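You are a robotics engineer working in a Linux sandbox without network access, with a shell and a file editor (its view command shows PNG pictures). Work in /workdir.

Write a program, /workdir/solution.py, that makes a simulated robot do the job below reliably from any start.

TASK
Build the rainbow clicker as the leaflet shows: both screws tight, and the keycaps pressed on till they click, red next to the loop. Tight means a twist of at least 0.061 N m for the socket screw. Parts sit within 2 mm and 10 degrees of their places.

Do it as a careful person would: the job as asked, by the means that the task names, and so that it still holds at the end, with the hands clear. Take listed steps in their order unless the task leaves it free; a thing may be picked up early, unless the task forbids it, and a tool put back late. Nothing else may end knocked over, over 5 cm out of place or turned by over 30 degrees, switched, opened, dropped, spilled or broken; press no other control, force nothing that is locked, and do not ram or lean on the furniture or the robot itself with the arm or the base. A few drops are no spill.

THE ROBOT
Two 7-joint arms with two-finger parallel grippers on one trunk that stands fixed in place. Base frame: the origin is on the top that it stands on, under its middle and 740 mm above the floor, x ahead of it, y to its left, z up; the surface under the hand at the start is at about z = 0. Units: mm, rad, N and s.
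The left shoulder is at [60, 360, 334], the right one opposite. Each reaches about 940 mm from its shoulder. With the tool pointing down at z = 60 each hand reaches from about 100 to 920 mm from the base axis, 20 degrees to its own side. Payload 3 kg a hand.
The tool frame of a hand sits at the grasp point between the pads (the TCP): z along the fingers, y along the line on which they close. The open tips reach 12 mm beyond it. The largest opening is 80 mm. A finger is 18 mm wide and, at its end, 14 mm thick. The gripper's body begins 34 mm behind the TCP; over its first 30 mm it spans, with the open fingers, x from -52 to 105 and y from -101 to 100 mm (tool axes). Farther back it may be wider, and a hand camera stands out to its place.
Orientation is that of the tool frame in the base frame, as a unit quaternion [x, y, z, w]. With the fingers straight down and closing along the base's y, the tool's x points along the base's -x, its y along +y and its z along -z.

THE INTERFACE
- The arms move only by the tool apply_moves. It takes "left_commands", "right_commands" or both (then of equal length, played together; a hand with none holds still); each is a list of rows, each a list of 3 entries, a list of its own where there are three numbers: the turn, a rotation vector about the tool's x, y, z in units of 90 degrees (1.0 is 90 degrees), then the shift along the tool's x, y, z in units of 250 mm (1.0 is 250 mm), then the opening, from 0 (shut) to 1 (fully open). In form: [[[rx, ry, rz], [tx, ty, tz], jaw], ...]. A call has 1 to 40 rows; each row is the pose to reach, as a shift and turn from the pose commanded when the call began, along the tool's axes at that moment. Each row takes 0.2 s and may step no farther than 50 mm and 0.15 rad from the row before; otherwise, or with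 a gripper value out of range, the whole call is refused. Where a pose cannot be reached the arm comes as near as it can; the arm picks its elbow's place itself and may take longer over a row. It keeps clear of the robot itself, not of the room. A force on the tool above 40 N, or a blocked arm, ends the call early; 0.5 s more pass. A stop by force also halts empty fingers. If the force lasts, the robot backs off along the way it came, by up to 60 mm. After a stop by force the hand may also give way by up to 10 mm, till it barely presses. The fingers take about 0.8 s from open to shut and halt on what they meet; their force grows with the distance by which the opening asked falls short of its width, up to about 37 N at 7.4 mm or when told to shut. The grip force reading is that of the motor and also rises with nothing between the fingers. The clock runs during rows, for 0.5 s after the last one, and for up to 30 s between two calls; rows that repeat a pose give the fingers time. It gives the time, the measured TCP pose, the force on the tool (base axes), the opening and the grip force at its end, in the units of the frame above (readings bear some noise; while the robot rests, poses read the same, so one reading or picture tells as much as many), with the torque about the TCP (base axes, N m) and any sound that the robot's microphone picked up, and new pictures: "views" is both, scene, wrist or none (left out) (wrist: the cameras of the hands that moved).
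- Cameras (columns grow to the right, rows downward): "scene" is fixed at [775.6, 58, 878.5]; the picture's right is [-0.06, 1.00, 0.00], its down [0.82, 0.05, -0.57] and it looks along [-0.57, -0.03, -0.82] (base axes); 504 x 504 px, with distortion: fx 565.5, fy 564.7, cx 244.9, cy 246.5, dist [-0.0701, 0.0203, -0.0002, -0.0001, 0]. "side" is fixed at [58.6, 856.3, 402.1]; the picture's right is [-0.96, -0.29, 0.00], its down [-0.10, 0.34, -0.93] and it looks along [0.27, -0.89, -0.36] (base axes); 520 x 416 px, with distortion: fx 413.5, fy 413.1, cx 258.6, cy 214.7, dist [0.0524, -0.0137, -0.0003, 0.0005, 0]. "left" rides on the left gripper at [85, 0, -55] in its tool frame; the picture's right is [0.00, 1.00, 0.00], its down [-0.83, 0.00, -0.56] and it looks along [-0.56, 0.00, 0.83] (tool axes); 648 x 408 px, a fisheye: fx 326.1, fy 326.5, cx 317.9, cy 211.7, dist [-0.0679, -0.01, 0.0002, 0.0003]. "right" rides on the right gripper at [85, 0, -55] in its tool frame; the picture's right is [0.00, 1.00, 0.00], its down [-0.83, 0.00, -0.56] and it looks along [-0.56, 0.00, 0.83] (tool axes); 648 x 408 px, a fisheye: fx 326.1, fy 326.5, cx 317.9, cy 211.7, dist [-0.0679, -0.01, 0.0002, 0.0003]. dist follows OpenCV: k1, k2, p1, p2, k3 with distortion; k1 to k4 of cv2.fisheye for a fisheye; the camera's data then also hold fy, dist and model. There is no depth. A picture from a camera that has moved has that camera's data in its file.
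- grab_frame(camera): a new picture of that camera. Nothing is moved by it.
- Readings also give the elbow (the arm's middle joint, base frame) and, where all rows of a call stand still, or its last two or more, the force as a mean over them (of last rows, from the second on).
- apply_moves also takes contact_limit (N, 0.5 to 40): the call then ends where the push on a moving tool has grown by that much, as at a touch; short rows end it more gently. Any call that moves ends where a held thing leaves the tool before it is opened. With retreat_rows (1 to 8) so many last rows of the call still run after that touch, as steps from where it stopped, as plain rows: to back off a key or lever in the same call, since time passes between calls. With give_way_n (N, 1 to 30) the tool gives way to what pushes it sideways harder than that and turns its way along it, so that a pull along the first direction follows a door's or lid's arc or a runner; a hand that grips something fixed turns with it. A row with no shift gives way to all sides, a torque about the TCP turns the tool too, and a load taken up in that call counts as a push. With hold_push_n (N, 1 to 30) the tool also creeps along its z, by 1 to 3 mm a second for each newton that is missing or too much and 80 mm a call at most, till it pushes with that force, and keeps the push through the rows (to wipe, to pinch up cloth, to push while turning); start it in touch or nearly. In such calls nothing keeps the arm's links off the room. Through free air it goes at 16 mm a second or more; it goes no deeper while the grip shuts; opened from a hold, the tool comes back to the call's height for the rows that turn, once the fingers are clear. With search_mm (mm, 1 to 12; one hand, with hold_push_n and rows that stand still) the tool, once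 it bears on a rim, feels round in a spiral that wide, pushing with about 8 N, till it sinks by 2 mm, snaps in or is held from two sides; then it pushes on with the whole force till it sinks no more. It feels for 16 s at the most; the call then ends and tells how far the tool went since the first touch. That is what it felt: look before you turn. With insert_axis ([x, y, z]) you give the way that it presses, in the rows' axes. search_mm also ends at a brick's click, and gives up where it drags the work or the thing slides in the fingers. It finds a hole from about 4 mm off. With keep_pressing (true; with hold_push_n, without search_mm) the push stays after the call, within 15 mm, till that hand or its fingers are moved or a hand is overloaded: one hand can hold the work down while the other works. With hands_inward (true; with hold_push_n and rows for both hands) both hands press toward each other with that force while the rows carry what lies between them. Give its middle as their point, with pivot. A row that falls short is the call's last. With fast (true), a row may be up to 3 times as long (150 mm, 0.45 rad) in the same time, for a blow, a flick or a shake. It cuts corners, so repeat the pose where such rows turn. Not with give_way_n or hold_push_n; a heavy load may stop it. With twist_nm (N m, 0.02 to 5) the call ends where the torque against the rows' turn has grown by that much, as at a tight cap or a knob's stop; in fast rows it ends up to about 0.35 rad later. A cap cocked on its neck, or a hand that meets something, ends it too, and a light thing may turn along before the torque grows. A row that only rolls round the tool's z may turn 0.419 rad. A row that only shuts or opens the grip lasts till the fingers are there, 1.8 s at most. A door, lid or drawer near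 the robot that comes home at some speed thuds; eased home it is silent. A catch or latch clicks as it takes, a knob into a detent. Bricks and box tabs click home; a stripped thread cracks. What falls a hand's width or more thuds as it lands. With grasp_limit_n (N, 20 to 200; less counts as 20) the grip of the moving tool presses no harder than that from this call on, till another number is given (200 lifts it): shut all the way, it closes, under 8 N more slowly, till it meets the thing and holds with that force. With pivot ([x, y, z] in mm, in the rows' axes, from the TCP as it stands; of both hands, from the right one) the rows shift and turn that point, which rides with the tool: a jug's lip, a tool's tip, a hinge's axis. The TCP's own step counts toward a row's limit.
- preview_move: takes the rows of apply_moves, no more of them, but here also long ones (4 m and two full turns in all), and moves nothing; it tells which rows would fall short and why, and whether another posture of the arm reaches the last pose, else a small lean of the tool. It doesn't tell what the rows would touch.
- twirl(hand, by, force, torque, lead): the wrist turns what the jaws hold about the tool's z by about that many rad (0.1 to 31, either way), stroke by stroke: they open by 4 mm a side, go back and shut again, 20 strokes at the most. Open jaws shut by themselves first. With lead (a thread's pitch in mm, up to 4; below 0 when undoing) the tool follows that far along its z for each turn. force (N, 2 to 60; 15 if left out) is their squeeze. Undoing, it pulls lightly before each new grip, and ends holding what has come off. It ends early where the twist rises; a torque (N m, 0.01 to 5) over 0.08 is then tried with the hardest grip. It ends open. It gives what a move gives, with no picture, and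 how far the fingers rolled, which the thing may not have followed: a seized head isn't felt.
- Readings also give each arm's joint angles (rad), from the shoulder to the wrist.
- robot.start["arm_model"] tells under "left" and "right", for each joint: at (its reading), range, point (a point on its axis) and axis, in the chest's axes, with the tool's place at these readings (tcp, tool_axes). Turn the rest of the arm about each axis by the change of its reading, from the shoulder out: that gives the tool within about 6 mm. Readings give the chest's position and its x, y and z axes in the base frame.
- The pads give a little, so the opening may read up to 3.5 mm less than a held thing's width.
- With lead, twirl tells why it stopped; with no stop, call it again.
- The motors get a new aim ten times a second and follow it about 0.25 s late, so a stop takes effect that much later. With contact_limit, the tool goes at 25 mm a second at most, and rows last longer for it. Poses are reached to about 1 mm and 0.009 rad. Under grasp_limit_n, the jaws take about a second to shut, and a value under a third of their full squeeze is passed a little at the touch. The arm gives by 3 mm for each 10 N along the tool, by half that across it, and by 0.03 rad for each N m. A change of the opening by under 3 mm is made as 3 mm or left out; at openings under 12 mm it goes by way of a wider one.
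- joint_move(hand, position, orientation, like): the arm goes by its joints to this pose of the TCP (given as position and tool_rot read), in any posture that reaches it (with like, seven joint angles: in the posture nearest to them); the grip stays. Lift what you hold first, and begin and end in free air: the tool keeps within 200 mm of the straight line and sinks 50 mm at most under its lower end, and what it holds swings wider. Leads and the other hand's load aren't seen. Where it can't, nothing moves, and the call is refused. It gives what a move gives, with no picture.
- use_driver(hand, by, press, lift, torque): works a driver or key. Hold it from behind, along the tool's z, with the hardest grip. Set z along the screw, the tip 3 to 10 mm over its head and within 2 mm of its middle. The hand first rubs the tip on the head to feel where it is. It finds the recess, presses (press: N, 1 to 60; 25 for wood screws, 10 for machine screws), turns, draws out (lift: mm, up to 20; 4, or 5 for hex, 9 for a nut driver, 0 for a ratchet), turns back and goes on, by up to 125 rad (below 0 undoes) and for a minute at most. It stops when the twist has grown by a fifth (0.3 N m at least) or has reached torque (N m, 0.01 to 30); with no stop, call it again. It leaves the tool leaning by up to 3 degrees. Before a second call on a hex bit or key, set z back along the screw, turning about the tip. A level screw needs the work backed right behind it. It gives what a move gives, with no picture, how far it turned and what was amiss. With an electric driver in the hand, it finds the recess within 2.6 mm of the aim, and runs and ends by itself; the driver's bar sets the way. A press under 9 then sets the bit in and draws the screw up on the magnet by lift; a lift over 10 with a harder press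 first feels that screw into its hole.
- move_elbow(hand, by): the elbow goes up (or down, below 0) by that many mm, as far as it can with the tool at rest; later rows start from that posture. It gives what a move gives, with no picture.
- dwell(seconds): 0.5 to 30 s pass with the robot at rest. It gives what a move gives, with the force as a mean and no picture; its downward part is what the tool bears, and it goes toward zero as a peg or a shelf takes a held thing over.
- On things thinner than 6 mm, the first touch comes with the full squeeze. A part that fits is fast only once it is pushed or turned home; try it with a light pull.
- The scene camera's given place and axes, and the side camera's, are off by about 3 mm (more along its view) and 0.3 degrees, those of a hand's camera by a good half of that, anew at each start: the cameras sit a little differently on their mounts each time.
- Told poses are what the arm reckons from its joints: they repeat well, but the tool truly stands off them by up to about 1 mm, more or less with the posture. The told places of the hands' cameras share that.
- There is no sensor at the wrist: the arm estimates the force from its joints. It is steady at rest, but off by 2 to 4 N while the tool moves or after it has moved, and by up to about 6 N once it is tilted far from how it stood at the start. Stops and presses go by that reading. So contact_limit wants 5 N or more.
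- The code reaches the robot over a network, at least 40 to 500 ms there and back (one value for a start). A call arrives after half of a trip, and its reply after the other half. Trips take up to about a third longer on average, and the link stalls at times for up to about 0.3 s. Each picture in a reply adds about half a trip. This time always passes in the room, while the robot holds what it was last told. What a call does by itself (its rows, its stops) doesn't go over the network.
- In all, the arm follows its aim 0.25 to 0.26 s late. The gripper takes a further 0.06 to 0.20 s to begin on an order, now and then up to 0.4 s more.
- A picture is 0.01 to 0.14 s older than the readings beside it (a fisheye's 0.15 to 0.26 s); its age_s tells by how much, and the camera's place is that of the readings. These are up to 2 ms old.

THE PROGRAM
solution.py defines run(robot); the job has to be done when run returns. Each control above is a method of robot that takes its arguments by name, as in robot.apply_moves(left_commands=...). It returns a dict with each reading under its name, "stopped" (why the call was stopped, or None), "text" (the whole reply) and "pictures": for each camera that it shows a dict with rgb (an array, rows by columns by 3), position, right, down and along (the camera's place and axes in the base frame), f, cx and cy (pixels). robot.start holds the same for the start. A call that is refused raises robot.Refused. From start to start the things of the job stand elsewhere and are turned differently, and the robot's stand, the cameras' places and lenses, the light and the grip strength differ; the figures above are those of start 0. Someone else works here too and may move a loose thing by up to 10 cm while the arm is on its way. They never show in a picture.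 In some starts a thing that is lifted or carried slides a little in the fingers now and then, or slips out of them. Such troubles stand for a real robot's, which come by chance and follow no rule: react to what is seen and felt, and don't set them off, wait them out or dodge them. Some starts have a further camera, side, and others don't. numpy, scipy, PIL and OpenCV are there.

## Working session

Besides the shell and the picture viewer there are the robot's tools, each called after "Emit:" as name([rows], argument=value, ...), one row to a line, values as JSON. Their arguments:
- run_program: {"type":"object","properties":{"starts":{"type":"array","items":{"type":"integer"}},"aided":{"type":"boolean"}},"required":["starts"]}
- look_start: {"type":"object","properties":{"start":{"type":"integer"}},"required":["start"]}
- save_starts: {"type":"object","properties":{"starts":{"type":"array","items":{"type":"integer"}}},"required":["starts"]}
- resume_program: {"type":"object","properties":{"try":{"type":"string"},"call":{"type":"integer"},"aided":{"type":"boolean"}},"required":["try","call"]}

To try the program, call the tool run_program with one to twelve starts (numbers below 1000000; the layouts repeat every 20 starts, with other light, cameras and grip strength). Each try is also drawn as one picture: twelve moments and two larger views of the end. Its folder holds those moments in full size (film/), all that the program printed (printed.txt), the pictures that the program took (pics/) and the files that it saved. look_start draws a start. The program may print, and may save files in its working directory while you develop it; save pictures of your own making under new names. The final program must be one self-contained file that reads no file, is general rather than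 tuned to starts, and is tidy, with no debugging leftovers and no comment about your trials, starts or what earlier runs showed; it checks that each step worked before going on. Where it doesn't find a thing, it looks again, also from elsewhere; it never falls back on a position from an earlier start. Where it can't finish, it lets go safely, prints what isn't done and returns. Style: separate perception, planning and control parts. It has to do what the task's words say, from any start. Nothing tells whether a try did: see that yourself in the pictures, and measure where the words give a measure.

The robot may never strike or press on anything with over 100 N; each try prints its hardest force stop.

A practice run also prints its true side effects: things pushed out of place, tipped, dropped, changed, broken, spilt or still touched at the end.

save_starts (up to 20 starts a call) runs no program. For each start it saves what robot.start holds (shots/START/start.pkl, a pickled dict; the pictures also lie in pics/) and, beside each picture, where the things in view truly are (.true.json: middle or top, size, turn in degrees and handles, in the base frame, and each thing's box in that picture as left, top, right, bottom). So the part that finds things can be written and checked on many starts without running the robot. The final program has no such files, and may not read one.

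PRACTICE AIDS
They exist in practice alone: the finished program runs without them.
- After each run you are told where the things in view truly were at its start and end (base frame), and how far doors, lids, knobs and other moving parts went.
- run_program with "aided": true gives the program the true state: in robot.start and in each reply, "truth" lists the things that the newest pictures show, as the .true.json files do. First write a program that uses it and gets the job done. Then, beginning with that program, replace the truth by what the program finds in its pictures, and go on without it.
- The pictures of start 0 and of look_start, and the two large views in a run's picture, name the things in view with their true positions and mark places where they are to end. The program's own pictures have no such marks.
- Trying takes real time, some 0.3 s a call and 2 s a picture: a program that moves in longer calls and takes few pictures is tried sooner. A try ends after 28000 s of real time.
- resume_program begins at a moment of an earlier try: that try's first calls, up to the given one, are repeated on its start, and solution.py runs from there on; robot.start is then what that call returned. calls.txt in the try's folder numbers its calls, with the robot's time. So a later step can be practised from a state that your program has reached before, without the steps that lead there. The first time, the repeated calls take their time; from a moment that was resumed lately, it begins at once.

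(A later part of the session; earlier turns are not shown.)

```bash
cd /workdir && cat src/7_job.py; cat /tmp/t6.py
```

```text
# ======================================================================================
# The job: finding things
# ======================================================================================

# Camera places (for the left hand) and tilts from which the whole table is seen.
SURVEY = [(400, 400, 380, 34), (270, 300, 370, 42), (270, 150, 370, 48), (400, 110, 380, 32)]


class Scout:
    """Takes the cameras round the table and keeps the model of the room up to date."""

    def __init__(self, robot):
        self.arms = {hand: Arm(robot, hand) for hand in HANDS}
        chest = Pose(robot.start["chest position"], turn(turn_vector(np.transpose(robot.start["chest axes"]))))
        self.chains = {hand: Chain(robot.start["arm_model"][hand], chest) for hand in HANDS}
        self.world = self.handling = self.pilot = self.loop_side = None
        self.dead_ends, self.surveys = [], 0

    def survey_poses(self, hand):
        """The poses of a survey; each later survey looks from somewhat elsewhere."""
        stray = min(self.surveys, 1) * leaning(2.4 * self.surveys)[:, 0]
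        for x, y, z, tilt in SURVEY:
            axes = tool_axes(0.3 * stray[1], tilt * DEG)
            yield Pose([x, y * SIDE[hand], z] + 30 * stray - axes @ CAMERA_PLACE, axes)

    def first_survey(self):
        for arm in self.arms.values():
            above = raised(arm.pose, 345)
            arm.follow([between(arm.pose, above), between(above, parking(arm.hand))])
        views = []
        for hand in ("left", "right"):
            for pose in self.survey_poses(hand):
                self.arms[hand].move(pose)
                views.append(self.arms[hand].look())
            if hand == "left":
                self.arms[hand].move(parking(hand))
        self.surveys += 1
        return views

    def survey(self):
        views = []
        for hand in sorted(HANDS, key=lambda hand: hand != self.pilot.active):
            for pose in self.survey_poses(hand):
                with suppress(NoWay):
                    views.append(self.view([Option(0, hand, [pose], 80.0)], "the table"))
        self.surveys += 1
        return views

    def view(self, options, what):
        return self.pilot.take(options, f"see {what}")[1].look()

    def fit_kit(self, views, plate, case, height_slack):
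        """Measures the kit and the cameras; gives the kit's frame and the top plate's pose."""
        (plate, case), mounts = calibrate(views, [PLATE, case_shape()], [plate, case], height_slack)
        kit = Pose([*case.p[:2], (case.p[2] - CASE_HEIGHT + plate.p[2] - PLATE_REST[2]) / 2], leaning(case.yaw))
        for hand, arm in self.arms.items():
            own = [view for view in views if view.hand == hand]
            arm.mount, arm.gains = mounts[hand], arm.gains * white_balance(own, kit)
            for view in own:
                arm.corrected(view)
        return kit, Pose([*plate.p[:2], kit.p[2] + PLATE_REST[2]], plate.R)

    def furnish(self, world, plate, views, active):
        """Takes up a new model of the room, with the parts that the views show."""
        world.parts = [Part(TOP_PLATE, plate, measured=True, flat=True), Part(DRIVER, world.holder, flat=True)]
        planner = Planner(self.chains, world)
        self.world, self.handling, self.pilot = world, Handling(planner), Pilot(self.arms, planner, active)
        for kind in STOCK:
            self.note(kind, sightings(views, kind, world))

    def feel_case(self, hand):
        """How much higher than it looks a hand feels the top of the case to be."""
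        option, arm = self.pilot.take(self.handling.touches(self.world.case.p, [hand], 12.0), "touch the case")
        arm.settle(option.poses[1].shifted(UP * 3), tolerance=1)
        arm.press(6)
        error = arm.lowest - self.world.case.p[2]
        arm.nudge(UP * 25)
        return error

    def learn_table(self):
        views = self.first_survey()
        plate = spot_plate(views, 18)
        if plate is None:
            raise Setback("cannot find the kit")
        plate = search(views, PLATE, [plate], lattice(*[np.arange(-4, 5)] * 2, np.arange(-8, 9, 2)))[0]
        kit, plate = self.fit_kit(views, plate, plate @ Pose(UP * CASE_HEIGHT - PLATE_REST), 50)
        scenery = find_leaflet(views, kit), find_cloths(views, kit)
        self.furnish(World(kit, *scenery), plate, views, "right")
        for hand in ("right", "left"):
            for yaw, tilt in np.array([(0, 0), (-80, 10), (0, 40), (90, 0), (170, 10)]) * DEG:
                with suppress(NoWay):
                    views.append(self.view(self.handling.overviews(hand, -SIDE[hand] * yaw, tilt), "the kit"))
        kit, plate = self.fit_kit(views, plate, self.world.case, 50)
        self.world.move_kit(kit)
        self.world.move_case(kit.shifted(UP * CASE_HEIGHT))
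        errors = []
        for hand in ("left", "right"):
            with suppress(NoWay):
                errors.append(self.feel_case(hand))
        rise = UP * np.mean([error for error in errors if abs(error) < 2.8] or [0])
        kit, plate = self.fit_kit(views, plate.shifted(rise), self.world.case.shifted(rise), 0.02)
        self.furnish(World(kit, *scenery), plate, views, self.pilot.active)
        self.loop_side = loop_side(views, self.world.case)

    def note(self, kind, seen):
        """Takes the likeliest of the sightings and of the known loose parts of a kind as its parts."""
        parts = self.world.loose(kind)
        for place, backing in seen:
            if all(norm((place - part.place)[:2]) > 14 for part in parts):
                backing *= 0.6 ** sum(other is kind and norm(place - at) < 14 for other, at in self.dead_ends)
                parts.append(Part(kind, kind.posed(place, np.eye(3)), backing))
        others = [part for part in self.world.parts if part not in parts]
        missing = STOCK.get(kind, 1) - sum(part.kind is kind for part in others)
        spare = 2 if missing and kind in (SWITCH, SCREW) else 0
        self.world.parts = others + sorted(parts, key=lambda part: -part.backing)[:missing + spare]

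    def locate(self, kind):
        """Finds a loose part of a kind and measures how it lies."""
        for attempt in range(4):
            if attempt:
                self.note(kind, sightings(self.survey(), kind, self.world))
            for _ in range(6):
                part = max(self.world.loose(kind), key=lambda part: part.backing, default=None)
                if part and self.examine(part):
                    return part
        raise Lost(f"cannot find the {kind.name}")

    def examine(self, part):
        """Looks at a part from close by. If it is not there, notes what is to be seen round about."""
        kind, place, views = part.kind, part.place, []
        while len(views) < 4:
            views.append(self.view(self.handling.looks(place, views, [part]), f"the {kind.name}"))
            if len(views) < (2 if kind.faces else 3):
                continue
            (pose, score), flat = refit(views, kind, part.pose) if part.flat else (None, 0), True
            if score > kind.convincing:
                break
            seen = sightings(views[-2:], kind, self.world, place, 140)
            near = [at for at, _ in seen if norm((at - place)[:2]) < 30]
            if near:
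                pose, score, flat = fit_part(views, kind, min(near, key=lambda at: norm(at - place)), self.world)
            if not near or score < kind.convincing / 2 or (flat and score > kind.convincing + 0.1):
                break
        if score > kind.convincing:
            part.backing = part.backing if part.measured else max(part.backing, 1.0)
            part.pose, part.flat, part.measured = pose, flat, True
            return True
        self.dead_ends.append((kind, place))
        self.world.parts.remove(part)
        self.note(kind, [(at, 0.8 * backing) for at, backing in seen if backing > 0.35])
        return False


exec(open('/workdir/dev/off.py').read())
import os
print(chains(0)['left'].points[:3])
bad=n=0;t0=time.time()
for d in sorted(glob.glob('/workdir/runs/027_start*')):
    if not os.path.exists(d+'/s2.pkl'): continue
    s=int(d.split('start')[1]);w=dec(pickle.load(open(d+'/s2.pkl','rb'))['world']);pl=Planner(chains(s),w)
    for f in sorted(glob.glob(d+'/v*.pkl'))[8:110]:
        x=pickle.load(open(f,'rb'));h=x['hand'];o=Option(0,h,[parking(h)]);q=next(pl.postures(h,o.poses));st=Pose(x['p'],x['R']);b=hand_body(round(x['width']))
        r=next(pl.changes(o,q,st,x['q'],b),None);n+=1
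        if not r:
            r=next(pl.routes(o,q,st,x['q'],b),None);bad+=not r
            print(s,f[-7:-4],h,P(st),x['q'].round(1),'route' if r else 'NONE',base_gap(st).round(1),pl.link_gap(h,x['q'],pl.room(h,litter=LITTER)).round())
print(bad,n,time.time()-t0)
```

```bash
cd /workdir && cat src/8_steps.py
```

```text
# ======================================================================================
# The job: taking parts and putting them down
# ======================================================================================

class Handler(Scout):
    """Takes parts, measures how they sit in the fingers, and puts them down."""

    def __init__(self, robot):
        super().__init__(robot)
        self.fees = {}

    @property
    def loaded(self):
        """The arm that holds a part, if any."""
        return next((arm for arm in self.arms.values() if arm.load), None)

    def fetch(self, kind, tasks):
        """Takes a part in the hold that its tasks need, laying it down on the way if it lies badly."""
        self.fees = self.handling.fees(kind, tasks)
        arm = self.loaded
        if arm:
            fee = self.handling.least_cost(tasks(arm.hand, arm.load))
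            if arm.load.chances > 0 and fee < min(self.fees.values(), default=np.inf) + 50:
                return arm
            self.put_down(arm)
        if not self.fees:
            raise NoWay(f"neither hand can bring the {kind.name} to its place")
        for _ in range(5):
            part = self.locate(kind)
            try:
                grasps = self.handling.final_grasps(part, self.fees) if part.ready else []
                option, arm = self.pilot.take(grasps, f"take the {kind.name}", 110 if kind in STOCK else np.inf)
            except NoWay:
                if part.ready and kind not in STOCK:
                    raise
                self.shift(part)
            else:
                self.pick(part, option, arm)
                part.chances = 2
                return arm
        raise Setback(f"cannot get the {kind.name} to lie well")

    def shift(self, part):
        """Takes a part in any hold and puts it down where it lies better."""
        grasps, part.backing = self.handling.interim_grasps(part), 0.7 * part.backing
        for _ in range(6):
            try:
                option, arm = self.pilot.take(list(itertools.islice(grasps, 20)), f"get at the {part.kind.name}")
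            except NoWay:
                continue
            self.pick(part, option, arm)
            return self.put_down(arm)
        raise NoWay(f"cannot get at the {part.kind.name}")

    def pick(self, part, option, arm):
        kind, (above, grasp) = part.kind, option.poses
        view = arm.look()
        seen, score = refit([view], kind, part.pose)
        if view.sees(part.place) and score < 0:
            self.handling.failures.append(grasp)
            raise Setback(f"the {kind.name} is no longer where it was")
        if part.ready and grasp.R[2, 2] < -0.97 and kind.faces and score > kind.convincing / 2:
            above, grasp, part.pose = (seen @ part.pose.inverse @ pose for pose in (above, grasp, part.pose))
        arm.move(above)
        arm.settle(grasp)
        if kind is SCREW and part.flat:
            arm.press(2.5)
            part.pose = part.pose.shifted(UP * np.clip(arm.lowest - self.world.floor(part.place), -1.5, 1.5))
            arm.nudge(0.5 * UP)
        arm.grip(0.0)
        part.backing, part.measured, part.flat, part.chances = 2.0, False, False, 0
        if not 2.5 < arm.width < option.opening - 3:
            self.handling.failures.append(grasp)
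            raise Setback(f"missed the {kind.name}")
        arm.load, part.held = part, squeezed(kind, arm.pose.inverse @ part.pose)
        arm.move(above, reach=10)

    def put_down(self, arm):
        """Frees a hand: the screwdriver goes back in its holder, the plate on its rest, the others on a free spot."""
        part = arm.load
        if part.kind is DRIVER:
            with suppress(NoWay):
                return self.stow(arm)
        if part.kind is TOP_PLATE:
            options = self.handling.homings(arm.hand, part)
        else:
            options = self.handling.releases(arm.hand, part, round(arm.width), self.fees)
        option, _ = self.pilot.take(options, f"lay the {part.kind.name} down")
        arm.settle(option.poses[1].shifted(3 * UP), tolerance=1.5)
        arm.press(4)
        return self.let_go(arm)

    def stow(self, arm):
        """Stands the screwdriver in its holder."""
        driver, holder = arm.load, self.world.holder
        option, _ = self.pilot.take(self.handling.homings(arm.hand, driver), "reach the holder")
        view = arm.look()
        self.measure_hold(driver, [view])
        seen = align([view], HOLDER, sweep([view], HOLDER, holder, 9), LEVEL)
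        if edge_share([view], HOLDER, seen) > 0.55:
            holder = seen
        home = Pose(holder.p, option.poses[1].R @ driver.held.R)
        self.feel_in(arm, home.shifted(UP * 10) @ driver.held.inverse, depth=HOLDER_HEIGHT - 6, spread=1.5)
        arm.press(12)
        self.let_go(arm, rise=50)
        driver.pose, driver.flat = home, True

    def let_go(self, arm, rise=28.0):
        part, arm.load = arm.load, None
        part.pose, part.held = arm.pose @ part.held, None
        arm.grip(max(arm.width + 9, 16))
        arm.nudge(UP * rise)
        return part

    def measure_hold(self, part, views):
        """Measures a held part in the last of some views, and rules it out of them all."""
        kind, pose = part.kind, fit_hold(views[-1], part.kind, part.held)
        if pose is None:
            raise BadHold(f"the {kind.name} has slid in the fingers")
        part.held = views[-1].tool.inverse @ pose
        for view in views:
            view.cover(kind.boxes(view.tool @ part.held, 0.5))

    def feel_in(self, arm, tool, depth, spread):
        """Lowers the held part by `depth` into its seat, trying a little aside where it meets the rim."""
        mouth = tool.p[2] + depth
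        for offset in spread * np.vstack([np.zeros(3), ring(1, 0, 4)[[0, 2, 1, 3]], ring(2, 0, 2), square(2, 0)]):
            arm.settle(tool.shifted(tool.levelled().R @ offset + UP * (depth + 1.5)))
            for level in sorted({mouth - min(depth, 3), tool.p[2]}, reverse=True):
                arm.press(arm.pose.p[2] - level + 1)
                if arm.pose.p[2] > level + 1.4:
                    break
            else:
                return
            arm.nudge(UP * (mouth + 2 - arm.pose.p[2]))
        self.handling.failures.append(tool)
        raise Setback(f"the {arm.load.kind.name} does not go in")

    def recover(self, setback):
        """Gets the hands off the table after a setback, and takes note of what they have lost."""
        for arm in self.arms.values():
            if arm.load and arm.width > 2:
                if arm.load.chances > 0 and isinstance(setback, NoWay):
                    self.handling.handicaps[arm.hand] += 100
                arm.load.chances -= 2 if isinstance(setback, (BadHold, NoWay)) else 1
                arm.nudge(UP * 15)
            elif arm.load:
                part = self.let_go(arm, rise=15)
                part.pose = part.kind.standing(part.pose, self.world.floor(part.place))
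            elif arm.pose.p[2] < 150:
                if arm.opening == 0:
                    arm.grip(max(arm.width + 8, 14))
                arm.nudge(UP * 30)


# ======================================================================================
# The job: the steps of the leaflet
# ======================================================================================

# Heights above the top of the case.
SWITCH_SEAT, CAP_SEAT = -5.0, 11.0
LOOSE_SCREW, TIGHT_SCREW = -0.3, -4.5
SOCKET_DEPTH = 3.5
DRIVEN_TIP = TIGHT_SCREW + 16.8 - SOCKET_DEPTH
# The least twist that the arm can tell from its own friction, well above what makes a screw tight (N m).
FIRM_TWIST = 0.25


class Job(Handler):
    """Builds the clicker step by step, checking each step."""

    def measure_case(self, views):
        shape = clicker_shape(self.world.parts, self.world.surface)
        case = align(views, shape, sweep(views, shape, self.world.case), LEVEL, (2, 2, 1.5))
        if edge_share(views, shape, case) < 0.35:
            raise Setback("the case is not where it was")
        self.world.move_case(case)

    def aim(self, arm, tasks, asides=(0,)):
        """Brings the held part over its task and measures both there; gives the tool's poses for the task."""
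        part = arm.load
        option, _ = self.pilot.take(tasks(arm.hand, part), f"bring the {part.kind.name} to its place")
        seats = [self.world.case.inverse @ pose @ part.held for pose in option.poses[1:]]
        views = []
        for aside in asides:
            if aside:
                arm.move(option.poses[0] @ Pose([0, aside, 0]))
            views.append(arm.look())
        self.measure_hold(part, views)
        self.measure_case(views)
        return [self.world.case @ seat @ part.held.inverse for seat in seats]

    def sits(self, views, kind, seat):
        """Whether the views show a part of this kind in a seat."""
        pose = self.world.case @ seat
        if kind is TOP_PLATE:
            seen, score = refit(views, kind, pose)
        else:
            shape = Shape(standing_out(kind, BASE, self.world.surface - seat.p[2]), pitch=kind.shape.pitch)
            seen = align(views, shape, pose, LEVEL)
            score = agreement(views, shape, seen)[0]
        return score > 0.7 * kind.convincing and norm(seen.p - pose.p) < 2

    def confirm(self, arm, seat):
        """Lets go of the held part and checks by eye that it sits in its seat."""
        part = self.let_go(arm)
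        views = [arm.look()]
        while not self.sits(views[-1:], part.kind, seat):
            if len(views) == 4:
                raise Setback(f"the {part.kind.name} does not sit in its place")
            views.append(self.view(self.handling.looks(part.place, views, [part]), f"the {part.kind.name}"))
        part.seat, part.pose = seat, self.world.case @ seat
        self.note(part.kind, [])

    def insert_switch(self, x):
        seat = Pose([x, 0, SWITCH_SEAT])
        tasks = partial(self.handling.placings, seat, 28)
        arm = self.fetch(SWITCH, tasks)
        self.feel_in(arm, *self.aim(arm, tasks), depth=5, spread=1.2)
        self.confirm(arm, seat)

    def mount_plate(self):
        seat = Pose(UP * PLATE_SEAT)
        tasks = partial(self.handling.placings, seat, 26)
        arm = self.fetch(TOP_PLATE, tasks)
        tool, = self.aim(arm, tasks, (-45, 45))
        arm.move(tool.shifted(UP * 20))
        self.feel_in(arm, tool, depth=5, spread=1.2)
        self.confirm(arm, seat)

    def insert_screw(self, x):
        tasks = partial(self.handling.placings, Pose([x, 0, PLATE_SEAT]), 12)
        arm = self.fetch(SCREW, tasks)
        tool, = self.aim(arm, tasks, (10,))
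        arm.move(tool.shifted(UP * 12))
        self.feel_in(arm, tool.shifted(-UP * 3), depth=3, spread=0.7)
        self.confirm(arm, Pose([x, 0, LOOSE_SCREW]))

    def feel_tip(self, arm, tool, spot):
        """Sets the driver's tip down on a spot of the plate, to learn how far from the camera it is."""
        driver = arm.load
        arm.settle(tool.shifted(spot + UP * 9 - tool(driver.held.p)), tolerance=2)
        for _ in range(3):
            height = arm.pose.p[2]
            arm.press(6.5)
            if height - arm.pose.p[2] < 5:
                break
        driver.held = arm.pose.inverse @ along_sight(arm.pose @ driver.held, arm.pose(CAMERA_PLACE), spot[2])
        arm.nudge(UP * 16)

    def stroke(self, arm, start, angle):
        """Sets the driver in, turns it and comes back. Gives the tip's height and whether the screw stood firm."""
        tip = arm.load.held.p
        arm.settle(start, tolerance=0.8)
        arm.nudge(-UP * 7, pace=2.5)
        firm = (arm.spin(tip, strides(0, angle, 0.28), twist_nm=FIRM_TWIST)
                and arm.spin(tip, strides(0, 0.5, 0.1), twist_nm=FIRM_TWIST))
        height = self.world.case.inverse(arm.pose(tip))[2]
        # A key that is wedged in its socket lifts the work with it; a wiggle lets that drop.
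        back = [0, 0] + firm * [-0.06, -0.12, -0.18, -0.09, 0, 0.06, 0.12, 0]
        back += list(strides(0, -arm.turned_from(start), 0.42))
        arm.spin(tip, back, rises=np.minimum(3.5 * np.arange(1, len(back) + 1), 7))
        return height, firm

    def tighten(self, x):
        """Turns a screw till it is down and has stood firm against two strokes."""
        tasks = partial(self.handling.strokes, [x, 0, DRIVEN_TIP])
        screw, = [part for part in self.world.parts if part.kind is SCREW and part.seat.p[0] == x]
        arm = self.fetch(DRIVER, tasks)
        poses = self.aim(arm, tasks)
        sixths, socket = len(poses) - 1, poses[0] @ arm.load.held
        self.feel_tip(arm, poses[0], self.world.case([x - 11 * np.sign(x), 0, PLATE_SEAT]))
        tool = socket @ arm.load.held.inverse
        arm.move(tool.shifted(UP * 14))
        lowest, firm = [DRIVEN_TIP + LOOSE_SCREW - TIGHT_SCREW], 0
        while firm < 2:
            height, stood = self.stroke(arm, tool.shifted(UP * (lowest[-1] + 5 - DRIVEN_TIP)), stroke_angle(sixths))
            lowest.append(np.clip(height, DRIVEN_TIP, lowest[-1]))
            firm += stood and height < DRIVEN_TIP + 2.5
            if firm < 2 and len(lowest) > 24 // sixths and lowest[-24 // sixths] - lowest[-1] < 0.3:
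                self.handling.failures.append(tool)
                raise Setback("the screw does not turn")
        screw.seat = Pose([x, 0, TIGHT_SCREW])
        arm.load.chances = 2
        arm.nudge(UP * 20)

    def return_driver(self):
        if self.loaded:
            self.stow(self.loaded)
        for _ in range(3):
            driver = self.locate(DRIVER)
            if driver.ready:
                return
            self.shift(driver)
        raise Setback("the screwdriver does not stay in its holder")

    def fit_cap(self, kind):
        seat = Pose([-self.loop_side * POCKETS[CAPS.index(kind)], 0, CAP_SEAT])
        tasks = partial(self.handling.placings, seat, 24)
        arm = self.fetch(kind, tasks)
        tool, = self.aim(arm, tasks)
        clicks = arm.clicks
        self.feel_in(arm, tool, depth=3, spread=1.0)
        if arm.clicks == clicks and not arm.press_till_click():
            raise Setback(f"the {kind.name} does not click")
        self.confirm(arm, seat)

    def steps(self):
        yield "finding the kit", self.learn_table
        for number, x in enumerate(POCKETS, 1):
            yield f"putting in switch {number}", partial(self.insert_switch, x)
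        yield "putting on the top plate", self.mount_plate
        for number, x in enumerate(SCREW_HOLES, 1):
            yield f"putting in screw {number}", partial(self.insert_screw, x)
        for number, x in enumerate(SCREW_HOLES, 1):
            yield f"tightening screw {number}", partial(self.tighten, x)
        yield "putting the screwdriver back", self.return_driver
        for kind in CAPS:
            yield f"pressing on the {kind.name}", partial(self.fit_cap, kind)

    def attempt(self, step, patience=14):
        """Does a step, trying anew after each setback as long as the patience lasts."""
        if self.handling:
            self.handling.handicaps = dict.fromkeys(HANDS, 0)
        while True:
            try:
                return step()
            except Setback as setback:
                self.recover(setback)
                patience -= setback.weight
                if patience <= 0:
                    raise

    def withdraw(self):
        """Puts down whatever is still held and takes the hands clear."""
        if self.loaded:
            self.put_down(self.loaded)
        if self.pilot:
            self.pilot.park()

    def build(self):
        steps = list(self.steps())
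        try:
            while steps:
                self.attempt(steps[0][1])
                steps.pop(0)
            print("The clicker is built.")
        except Setback as setback:
            print(f"Gave up: {setback}. Not done: {', '.join(name for name, _ in steps)}.")
        try:
            self.attempt(self.withdraw, patience=6)
        except Setback as setback:
            print(f"The hands are not clear: {setback}.")


def run(robot):
    Job(robot).build()
```

```bash
cd /workdir && cat src/0_geometry.py src/3_parts.py
```

```text
"""Builds the rainbow clicker: six switches, the top plate, two screws and six keycaps.

The file has five parts: geometry, perception, planning, control and the job itself.
Lengths are in mm and angles in rad. A part's own frame has its z along its axis, pointing up when
the part is built in. The kit's frame lies on the mat under the middle of the case, with x along
the case and y toward the top plate's rest.
"""
import heapq
import itertools
from contextlib import suppress
from dataclasses import dataclass
from functools import cached_property, lru_cache, partial

import cv2
import numpy as np
from scipy.spatial.transform import Rotation

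# ======================================================================================
# Geometry
# ======================================================================================

DEG = np.pi / 180
UP = np.array([0.0, 0.0, 1.0])
HANDS = ("left", "right")
FINGERTIP = 11.8
CAMERA_PLACE = np.array([85.0, 0.0, -55.0])
norm = np.linalg.norm


def unit(vector):
    return vector / (norm(vector, axis=-1, keepdims=True) + 1e-12)


def cross(a, b):
    return a[..., [1, 2, 0]] * b[..., [2, 0, 1]] - a[..., [2, 0, 1]] * b[..., [1, 2, 0]]


def wrap(angle, period=2 * np.pi):
    return (angle + period / 2) % period - period / 2


def ramp(value, zero, one):
    return np.clip((value - zero) / (one - zero), 0, 1)


def lattice(*axes):
    """All combinations of the given coordinates, one point to a row."""
    return np.stack(np.meshgrid(*axes, indexing="ij"), -1).reshape(-1, len(axes)).astype(float)


def strides(start, end, longest):
    """Evenly spaced values after a start, up to an end."""
    return np.linspace(start, end, int(abs(end - start) / longest) + 2)[1:]


def turn(vector):
    """The rotation matrix of a rotation vector."""
    return cv2.Rodrigues(np.array(vector, float))[0]


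def turn_vector(matrix):
    return Rotation.from_matrix(matrix).as_rotvec()


def swing(start, end):
    """The rotation vector of the least turn that takes one direction to another."""
    axis = cross(start, end)
    return unit(axis) * np.arctan2(norm(axis), start @ end)


def leaning(heading, tilt=0.0, spin=0.0):
    """Axes whose z leans from the vertical toward a heading."""
    return turn(UP * heading) @ turn([0, tilt, 0]) @ turn(UP * spin)


def tool_axes(yaw, tilt=0.0):
    """Axes of a hand pointing down. At yaw 0 its camera is on the robot's side; tilt raises it."""
    return turn(UP * yaw) @ np.diag([-1.0, 1.0, -1.0]) @ turn([0, tilt, 0])


class Pose:
    """A place p and axes R. Calling it takes points from its own frame to the outer one."""

    def __init__(self, p=(0, 0, 0), R=np.eye(3)):
        self.p, self.R = np.array(p, float), R

    def __call__(self, points):
        return np.asarray(points, float) @ self.R.T + self.p

    def __matmul__(self, other):
        return Pose(self(other.p), self.R @ other.R)

    @property
    def inverse(self):
        return Pose(-self.p @ self.R, self.R.T)

    @property
    def tilt(self):
        return np.arccos(np.clip(self.R[2, 2], -1, 1))

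    @property
    def yaw(self):
        return np.arctan2(self.R[1, 0], self.R[0, 0])

    def shifted(self, shift):
        return Pose(self.p + shift, self.R)

    def nudged(self, twist):
        """The pose after a shift and a turn (six numbers) along and about its own axes."""
        return self @ Pose(twist[:3], turn(twist[3:]))

    def twist_to(self, other):
        step = self.inverse @ other
        return np.r_[step.p, turn_vector(step.R)]

    def levelled(self):
        return Pose(self.p, leaning(self.yaw))


class Box:
    """A box between two corners in a frame, with room of `margin` kept all round it."""

    def __init__(self, frame, low, high, margin=0.0):
        self.pose = frame @ Pose(np.add(low, high) / 2)
        self.half = np.abs(np.subtract(high, low)) / 2
        self.margin = margin

    def moved(self, frame):
        return Box(frame @ self.pose, -self.half, self.half, self.margin)

    def points(self, count=2, margin=0.0):
        return self.pose(lattice(*[np.linspace(-1, 1, count)] * 3) * (self.half + margin))

    def distance(self, points):
        outside = np.maximum(np.abs(self.pose.inverse(points)) - self.half, 0)
        return norm(outside, axis=-1) - self.margin

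    def hides(self, eye, points):
        """Whether the box lies on the lines of sight from the eye to the points."""
        start = self.pose.inverse(eye)
        way = self.pose.inverse(points) - start + 1e-9
        half = self.half + self.margin
        near, far = (-half - start) / way, (half - start) / way
        enter, leave = np.minimum(near, far).max(-1), np.maximum(near, far).min(-1)
        return (enter < leave) & (enter < 1) & (leave > 0)


def finger_boxes(tool, opening):
    boxes = []
    for side in (-1, 1):
        inner = side * opening / 2
        boxes += [Box(tool, (-9, inner, -8), (9, inner + side * 14, FINGERTIP)),
                  Box(tool, (-10, inner + side * 5, -19), (10, inner + side * 21, -2)),
                  Box(tool, (-10.5, inner + side * 5, -33), (10.5, inner + side * 27, -13))]
    return boxes


def palm_box(tool):
    return Box(tool, (-19, -101, -62), (19, 101, -32), 1)


# ======================================================================================
# Perception: the loose parts
# ======================================================================================

@dataclass(eq=False)
class Kind:
    """What all parts of one sort share."""
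    name: str
    shape: Shape
    cues: list  # what it is spotted by: a paint, the heights where that may lie, its size and its weight
    convincing: float  # the agreement with pictures from which it counts as found
    middle: np.ndarray
    waist: np.ndarray  # where it is gripped to be laid down elsewhere
    holds: list  # the poses in the hand in which it can be built in or used, the best first
    width: float  # across those holds
    faces: int  # how often it looks the same round its axis; 0 if it is round
    rests: tuple  # the tilts at which it lies on a level top, first the one to take it from
    leans: tuple = ()  # groups of tilts at which it may lean on something

    @cached_property
    def corners(self):
        return np.vstack([corners for _, corners in self.shape.solids])

    def boxes(self, pose, margin=0.0):
        return [Box(pose, corners.min(0), corners.max(0), margin) for _, corners in self.shape.solids]

    def posed(self, place, axes):
        return Pose(place - axes @ self.middle, axes)

    def standing(self, pose, floor):
        """The pose moved up or down till the part touches a floor."""
        return pose.shifted(UP * (floor - pose(self.corners)[:, 2].min()))


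def hanging(depth, tilts=(0,)):
    """The poses, in a hand at some tilts, of an upright part whose origin is that far below the grasp point."""
    return [Pose(UP * depth, tool_axes(0, tilt * DEG)).inverse for tilt in tilts]


SWITCH_BODY = [("black", square(11.6, 0), square(14, 1.2), square(14, 5))]
SWITCH_TOP = [("black", square(15.8, 5), square(15.8, 5.8)),
              ("grey", square(13.9, 5.8), square(13.9, 10.5), square(12, 11.6))]
SWITCH_STEM = [("stem", square(6.5, 11.6), square(6.5, 15.4)), ("stem", ring(2, 15.4, 8), ring(2, 18.6, 8))]
SWITCH = Kind(
    "switch", Shape(SWITCH_BODY + SWITCH_TOP + SWITCH_STEM, pitch=1.2),
    [("stem", (4, 9, 14), 7, 0.7), ("black", (4, 10), 15, 0.7)],
    convincing=0.3, middle=UP * 9.3, waist=UP * 8, holds=hanging(19.4) + hanging(20.6, (12, -12)),
    width=13.9, faces=4, rests=(0, 100, 123), leans=((18, 36), (56, 114)))
SCREW = Kind(
    "screw", Shape([("steel", ring(2.3, 0), ring(2.3, 12)), ("steel", ring(4.05, 12), ring(4.05, 16.8))], pitch=1.0),
    [("steel", (4,), 12, 1)], convincing=0.25, middle=UP * 10, waist=UP * 14.4,
    holds=[Pose([4.0, 0, 10.1]) @ hold for hold in hanging(14.4, [50])], width=8.1, faces=0,
    rests=(80, 180), leans=((0, 20, 35, 50), (65, 80, 95), (110, 125, 140)))
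CAPS = [Kind(
    f"{colour} keycap",
    Shape([(colour, square(21, 0, 2.8), square(21.8, 1, 2.8), square(21.1, 11.5, 2.8), square(19, 13, 2.3))],
          [square(20.2, 12.4, 2.5)]),
    [(colour, (8,), 22, 1)], convincing=0.45, middle=UP * 6.5, waist=UP * 7,
    holds=hanging(15) + hanging(16, (12, -12)), width=21.8, faces=4,
    rests=(0, 92), leans=((15, 28), (42, 60))) for colour in CAP_COLOURS]
TOP_PLATE = Kind(
    "top plate", PLATE, [("teal", (6, 15), 38, 1)], convincing=0.3, middle=UP * -3, waist=UP * -3, holds=hanging(6.5),
    width=38, faces=2, rests=(0,), leans=((0, 10),))
DRIVER = Kind(
    "screwdriver",
    Shape([("plain", ring(1.9, 0), ring(2, 43.7)), ("plain", ring(8.2, 104.6), ring(8.2, 105.3)),
           ("handle", hexagon(8.3, 43.7), hexagon(13.6, 53.7), hexagon(13.6, 99.3), hexagon(10.1, 104.6))]),
    [("handle", (12,), 24, 1)], convincing=0.3, middle=UP * 75, waist=UP * 85, holds=hanging(85, (0, -20, -38)),
    width=24, faces=6, rests=(0, 90))
DRIVER_TIP = Shape([("plain", ring(1.7, 0), ring(2, 1), ring(2, 10))], pitch=0.4)
# How many small parts of each kind lie about, the easiest to tell first.
STOCK = {**dict.fromkeys(CAPS, 1), SWITCH: len(POCKETS), SCREW: len(SCREW_HOLES)}


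@dataclass(eq=False)
class Part:
    """A part on the table, in a hand or built in."""
    kind: Kind
    pose: Pose
    backing: float = 0.0  # how many views show something like it there
    measured: bool = False
    flat: bool = False
    held: Pose = None  # its pose in the hand
    seat: Pose = None  # its pose in the case
    chances: int = 0  # how often it may still be tried in the hold that it is in

    @property
    def place(self):
        return self.pose(self.kind.middle)

    @property
    def ready(self):
        """Whether it lies so that it can be taken in the hold in which it is built in."""
        return self.kind is TOP_PLATE or (self.flat and abs(self.pose.tilt - self.kind.rests[0] * DEG) < 0.06)


def standing_out(kind, seat, surface):
    """The solids of a part in a seat, as far as they stand above a surface."""
    return [(paint, np.maximum(seat(corners), [-np.inf, -np.inf, surface]))
            for paint, corners in kind.shape.solids if seat(corners)[:, 2].max() > surface + 0.5]


def clicker_shape(parts, surface):
    """What shows of the case and of those parts that are built in, in the case's frame."""
    solids = [solid for part in parts if part.seat for solid in standing_out(part.kind, part.seat, surface)]
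    return plate_shape(surface, solids) if surface else case_shape(solids)


TABLE = ((-90, 640), (-570, 570))


def spots(views, paint, ground, heights, size, blinds):
    """How surely the views show a patch of a paint, of about that size, over each point of a 2 mm grid."""
    total = weight = 0.0
    for view in views:
        sure = view.glitter() if paint == "steel" else view.tint(paint)
        shown = np.float32(cv2.erode(view.uncovered(blinds), np.ones((7, 7) if paint == "steel" else (3, 3))))
        pixels = np.float32([view.project(ground + UP * height) for height in heights])
        nearness = np.float32(view.scale(ground) ** 0.5)
        total += nearness * view.sample(np.float32(sure) * shown, pixels)
        weight += nearness * view.sample(shown, pixels)
    sure = np.max([cv2.GaussianBlur(layer, (0, 0), size / 8) for layer in total / (weight + 0.05 * len(views))], 0)
    return sure - cv2.morphologyEx(sure, cv2.MORPH_OPEN, np.ones((size // 2 + 9,) * 2))


def sightings(views, kind, world, around=(0, 0), span=1000):
    """Places on the table, up to a span from a point, that show something like the part, with how surely they do."""
    xs, ys = (np.arange(max(low, at - span), min(high, at + span), 2.0) for at, (low, high) in zip(around, TABLE))
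    ground = lattice(xs, ys, [0]).reshape(len(xs), len(ys), 3)
    ground[..., 2] = world.floor(ground, [TOP_PLATE.boxes(plate.pose)[0] for plate in world.loose(TOP_PLATE)])
    sure = sum(share * spots(views, paint, ground, heights, size, world.blinds(kind, paint))
               for paint, heights, size, share in kind.cues)
    if any(paint not in PAINTS for paint, *_ in kind.cues):
        sure[np.any([box.distance(ground) < 15 for box in world.base_plates], 0)] *= 0.7
    peaks = (sure >= cv2.dilate(sure, np.ones((15, 15)))) & (sure > 0.2)
    return sorted(zip(ground[peaks] + UP * np.mean(kind.cues[0][1]), sure[peaks]), key=lambda entry: -entry[1])


def attitudes(kind, tilts, spun):
    """Axes for a part at some tilts (degrees), toward all headings and, if spun, all round its own axis."""
    period = 360 / kind.faces if kind.faces else 1
    for tilt in tilts:
        if tilt % 180 == 0:
            angles = lattice([0], [tilt], np.arange(0, period, 11.25))
        elif spun and kind.faces:
            angles = lattice(np.arange(0, 360, 30), [tilt], np.arange(0, period, 22.5))
        else:
            angles = lattice(np.arange(0, 360, 15), [tilt], [0])
        yield from (leaning(*triple) for triple in angles * DEG)


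def refit(views, kind, pose):
    """The pose of a part that should be about where it is expected, and how well the views bear it out."""
    if kind is TOP_PLATE:
        pose = align(views, PLATE, sweep(views, PLATE, pose), LEVEL)
        return pose, edge_share(views, PLATE, pose) - 0.2
    pose = align(views, kind.shape, pose, LEVEL)
    return pose, agreement(views, kind.shape, pose)[0]


def along_sight(pose, eye, height):
    """A pose moved along the line of sight through its origin till that is at a height."""
    return pose.shifted((pose.p - eye) * (height - pose.p[2]) / (pose.p[2] - eye[2]))


def fit_driver(view, expected):
    """The pose of the held screwdriver. One camera can hardly tell how far off it is, so that stays as expected."""
    fits = [align([view], DRIVER.shape, expected @ Pose(R=leaning(spin)), (8, 1, 8, 0.01, 0.1, 0.01),
                  (12, 10, 8, 6, 4, 3, 2, 2), view.tool.levelled().R) for spin in (0, 30 * DEG)]
    pose = max(fits, key=lambda fit: agreement([view], DRIVER.shape, fit)[0] - 0.02 * norm(fit.p - expected.p))
    if agreement([view], DRIVER.shape, pose)[0] < DRIVER.convincing:
        return None
    if norm(expected.twist_to(pose)[3:]) < 3.5 * DEG:
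        pose = Pose(pose.p, expected.R)
    pose = align([view], DRIVER_TIP, pose, (1, 1, 0.01, 1e-4, 1e-4, 1e-4))
    return along_sight(pose, view.camera.p, expected.p[2]) if abs(pose.p[2] - expected.p[2]) < 8 else pose


def fit_hold(view, kind, held):
    """The pose of a part that was taken in a known hold, or None if it has left that hold."""
    expected = view.tool @ held
    draw = partial(align, [view], kind.shape, axes=view.tool.levelled().R)
    if kind is DRIVER:
        return fit_driver(view, expected)
    if kind is TOP_PLATE:
        pose = draw(sweep([view], PLATE, expected), (3, 1, 1, 0.02, 0.1, 0.02), (6, 4, 3, 2, 2, 1.5))
    else:
        pose = draw(expected, (1, 0.2, 1, 1e-3, 1e-3, 1e-3) if kind is SCREW else (3, 1, 0.01, 1e-4, 1e-4, 1e-4))
        if norm(pose.p - expected.p) > 2:
            return None
    return pose if agreement([view], kind.shape, pose)[0] > kind.convincing / 2 else None


def fit_plate(views, floor):
    """The pose of the top plate wherever it has come to lie, and how well the views bear it out."""
    poses = filter(None, [spot_plate(views, floor + height) for height in (6, 10, 15, 22)])
    poses = [align(views, PLATE, sweep(views, PLATE, pose), FREE, (8, 6, 4, 3, 2, 2)) for pose in poses]
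    return max([refit(views, TOP_PLATE, pose) for pose in poses], key=lambda fit: fit[1], default=(None, 0))


def fit_part(views, kind, place, world):
    """The pose of a part near a place, how well the views bear it out, and whether it lies flat."""
    if kind is TOP_PLATE:
        return *fit_plate(views, world.floor(place)), True
    shape, across = kind.shape, np.arange(-7.5, 7.6, kind.shape.pitch)
    fits = []
    for tilt, floor in lattice(kind.rests, np.unique(world.floor(place + ring(10, 0)))):
        poses = [kind.standing(kind.posed(place, axes), floor) for axes in attitudes(kind, [tilt], False)]
        for pose in search(views, shape, poses, lattice(across, across, [0]), keep=3):
            pose = align(views, shape, pose, LEVEL)
            flat = world.bears(kind, pose, floor)
            doubt = 0.1 * (not flat) + 0.04 * (tilt != kind.rests[0])
            fits.append((pose, agreement(views, shape, pose)[0] - doubt, flat))
    if world.uneven(place) or max(fit[1] for fit in fits) < kind.convincing + 0.15:
        for tilts in kind.leans:
            poses = [kind.posed(place, axes) for axes in attitudes(kind, tilts, True)]
            poses = search(views, shape, poses, lattice(across, across, across[::2]), keep=8)
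            for pose in search(views, shape, poses, lattice(*[np.arange(-1, 1.1, 0.5)] * 3), keep=2):
                pose = align(views, shape, pose)
                doubt = 0.06 if world.props(kind, pose) else 0.2
                fits.append((pose, agreement(views, shape, pose)[0] - doubt, False))
    return max(fits, key=lambda fit: fit[1])
```

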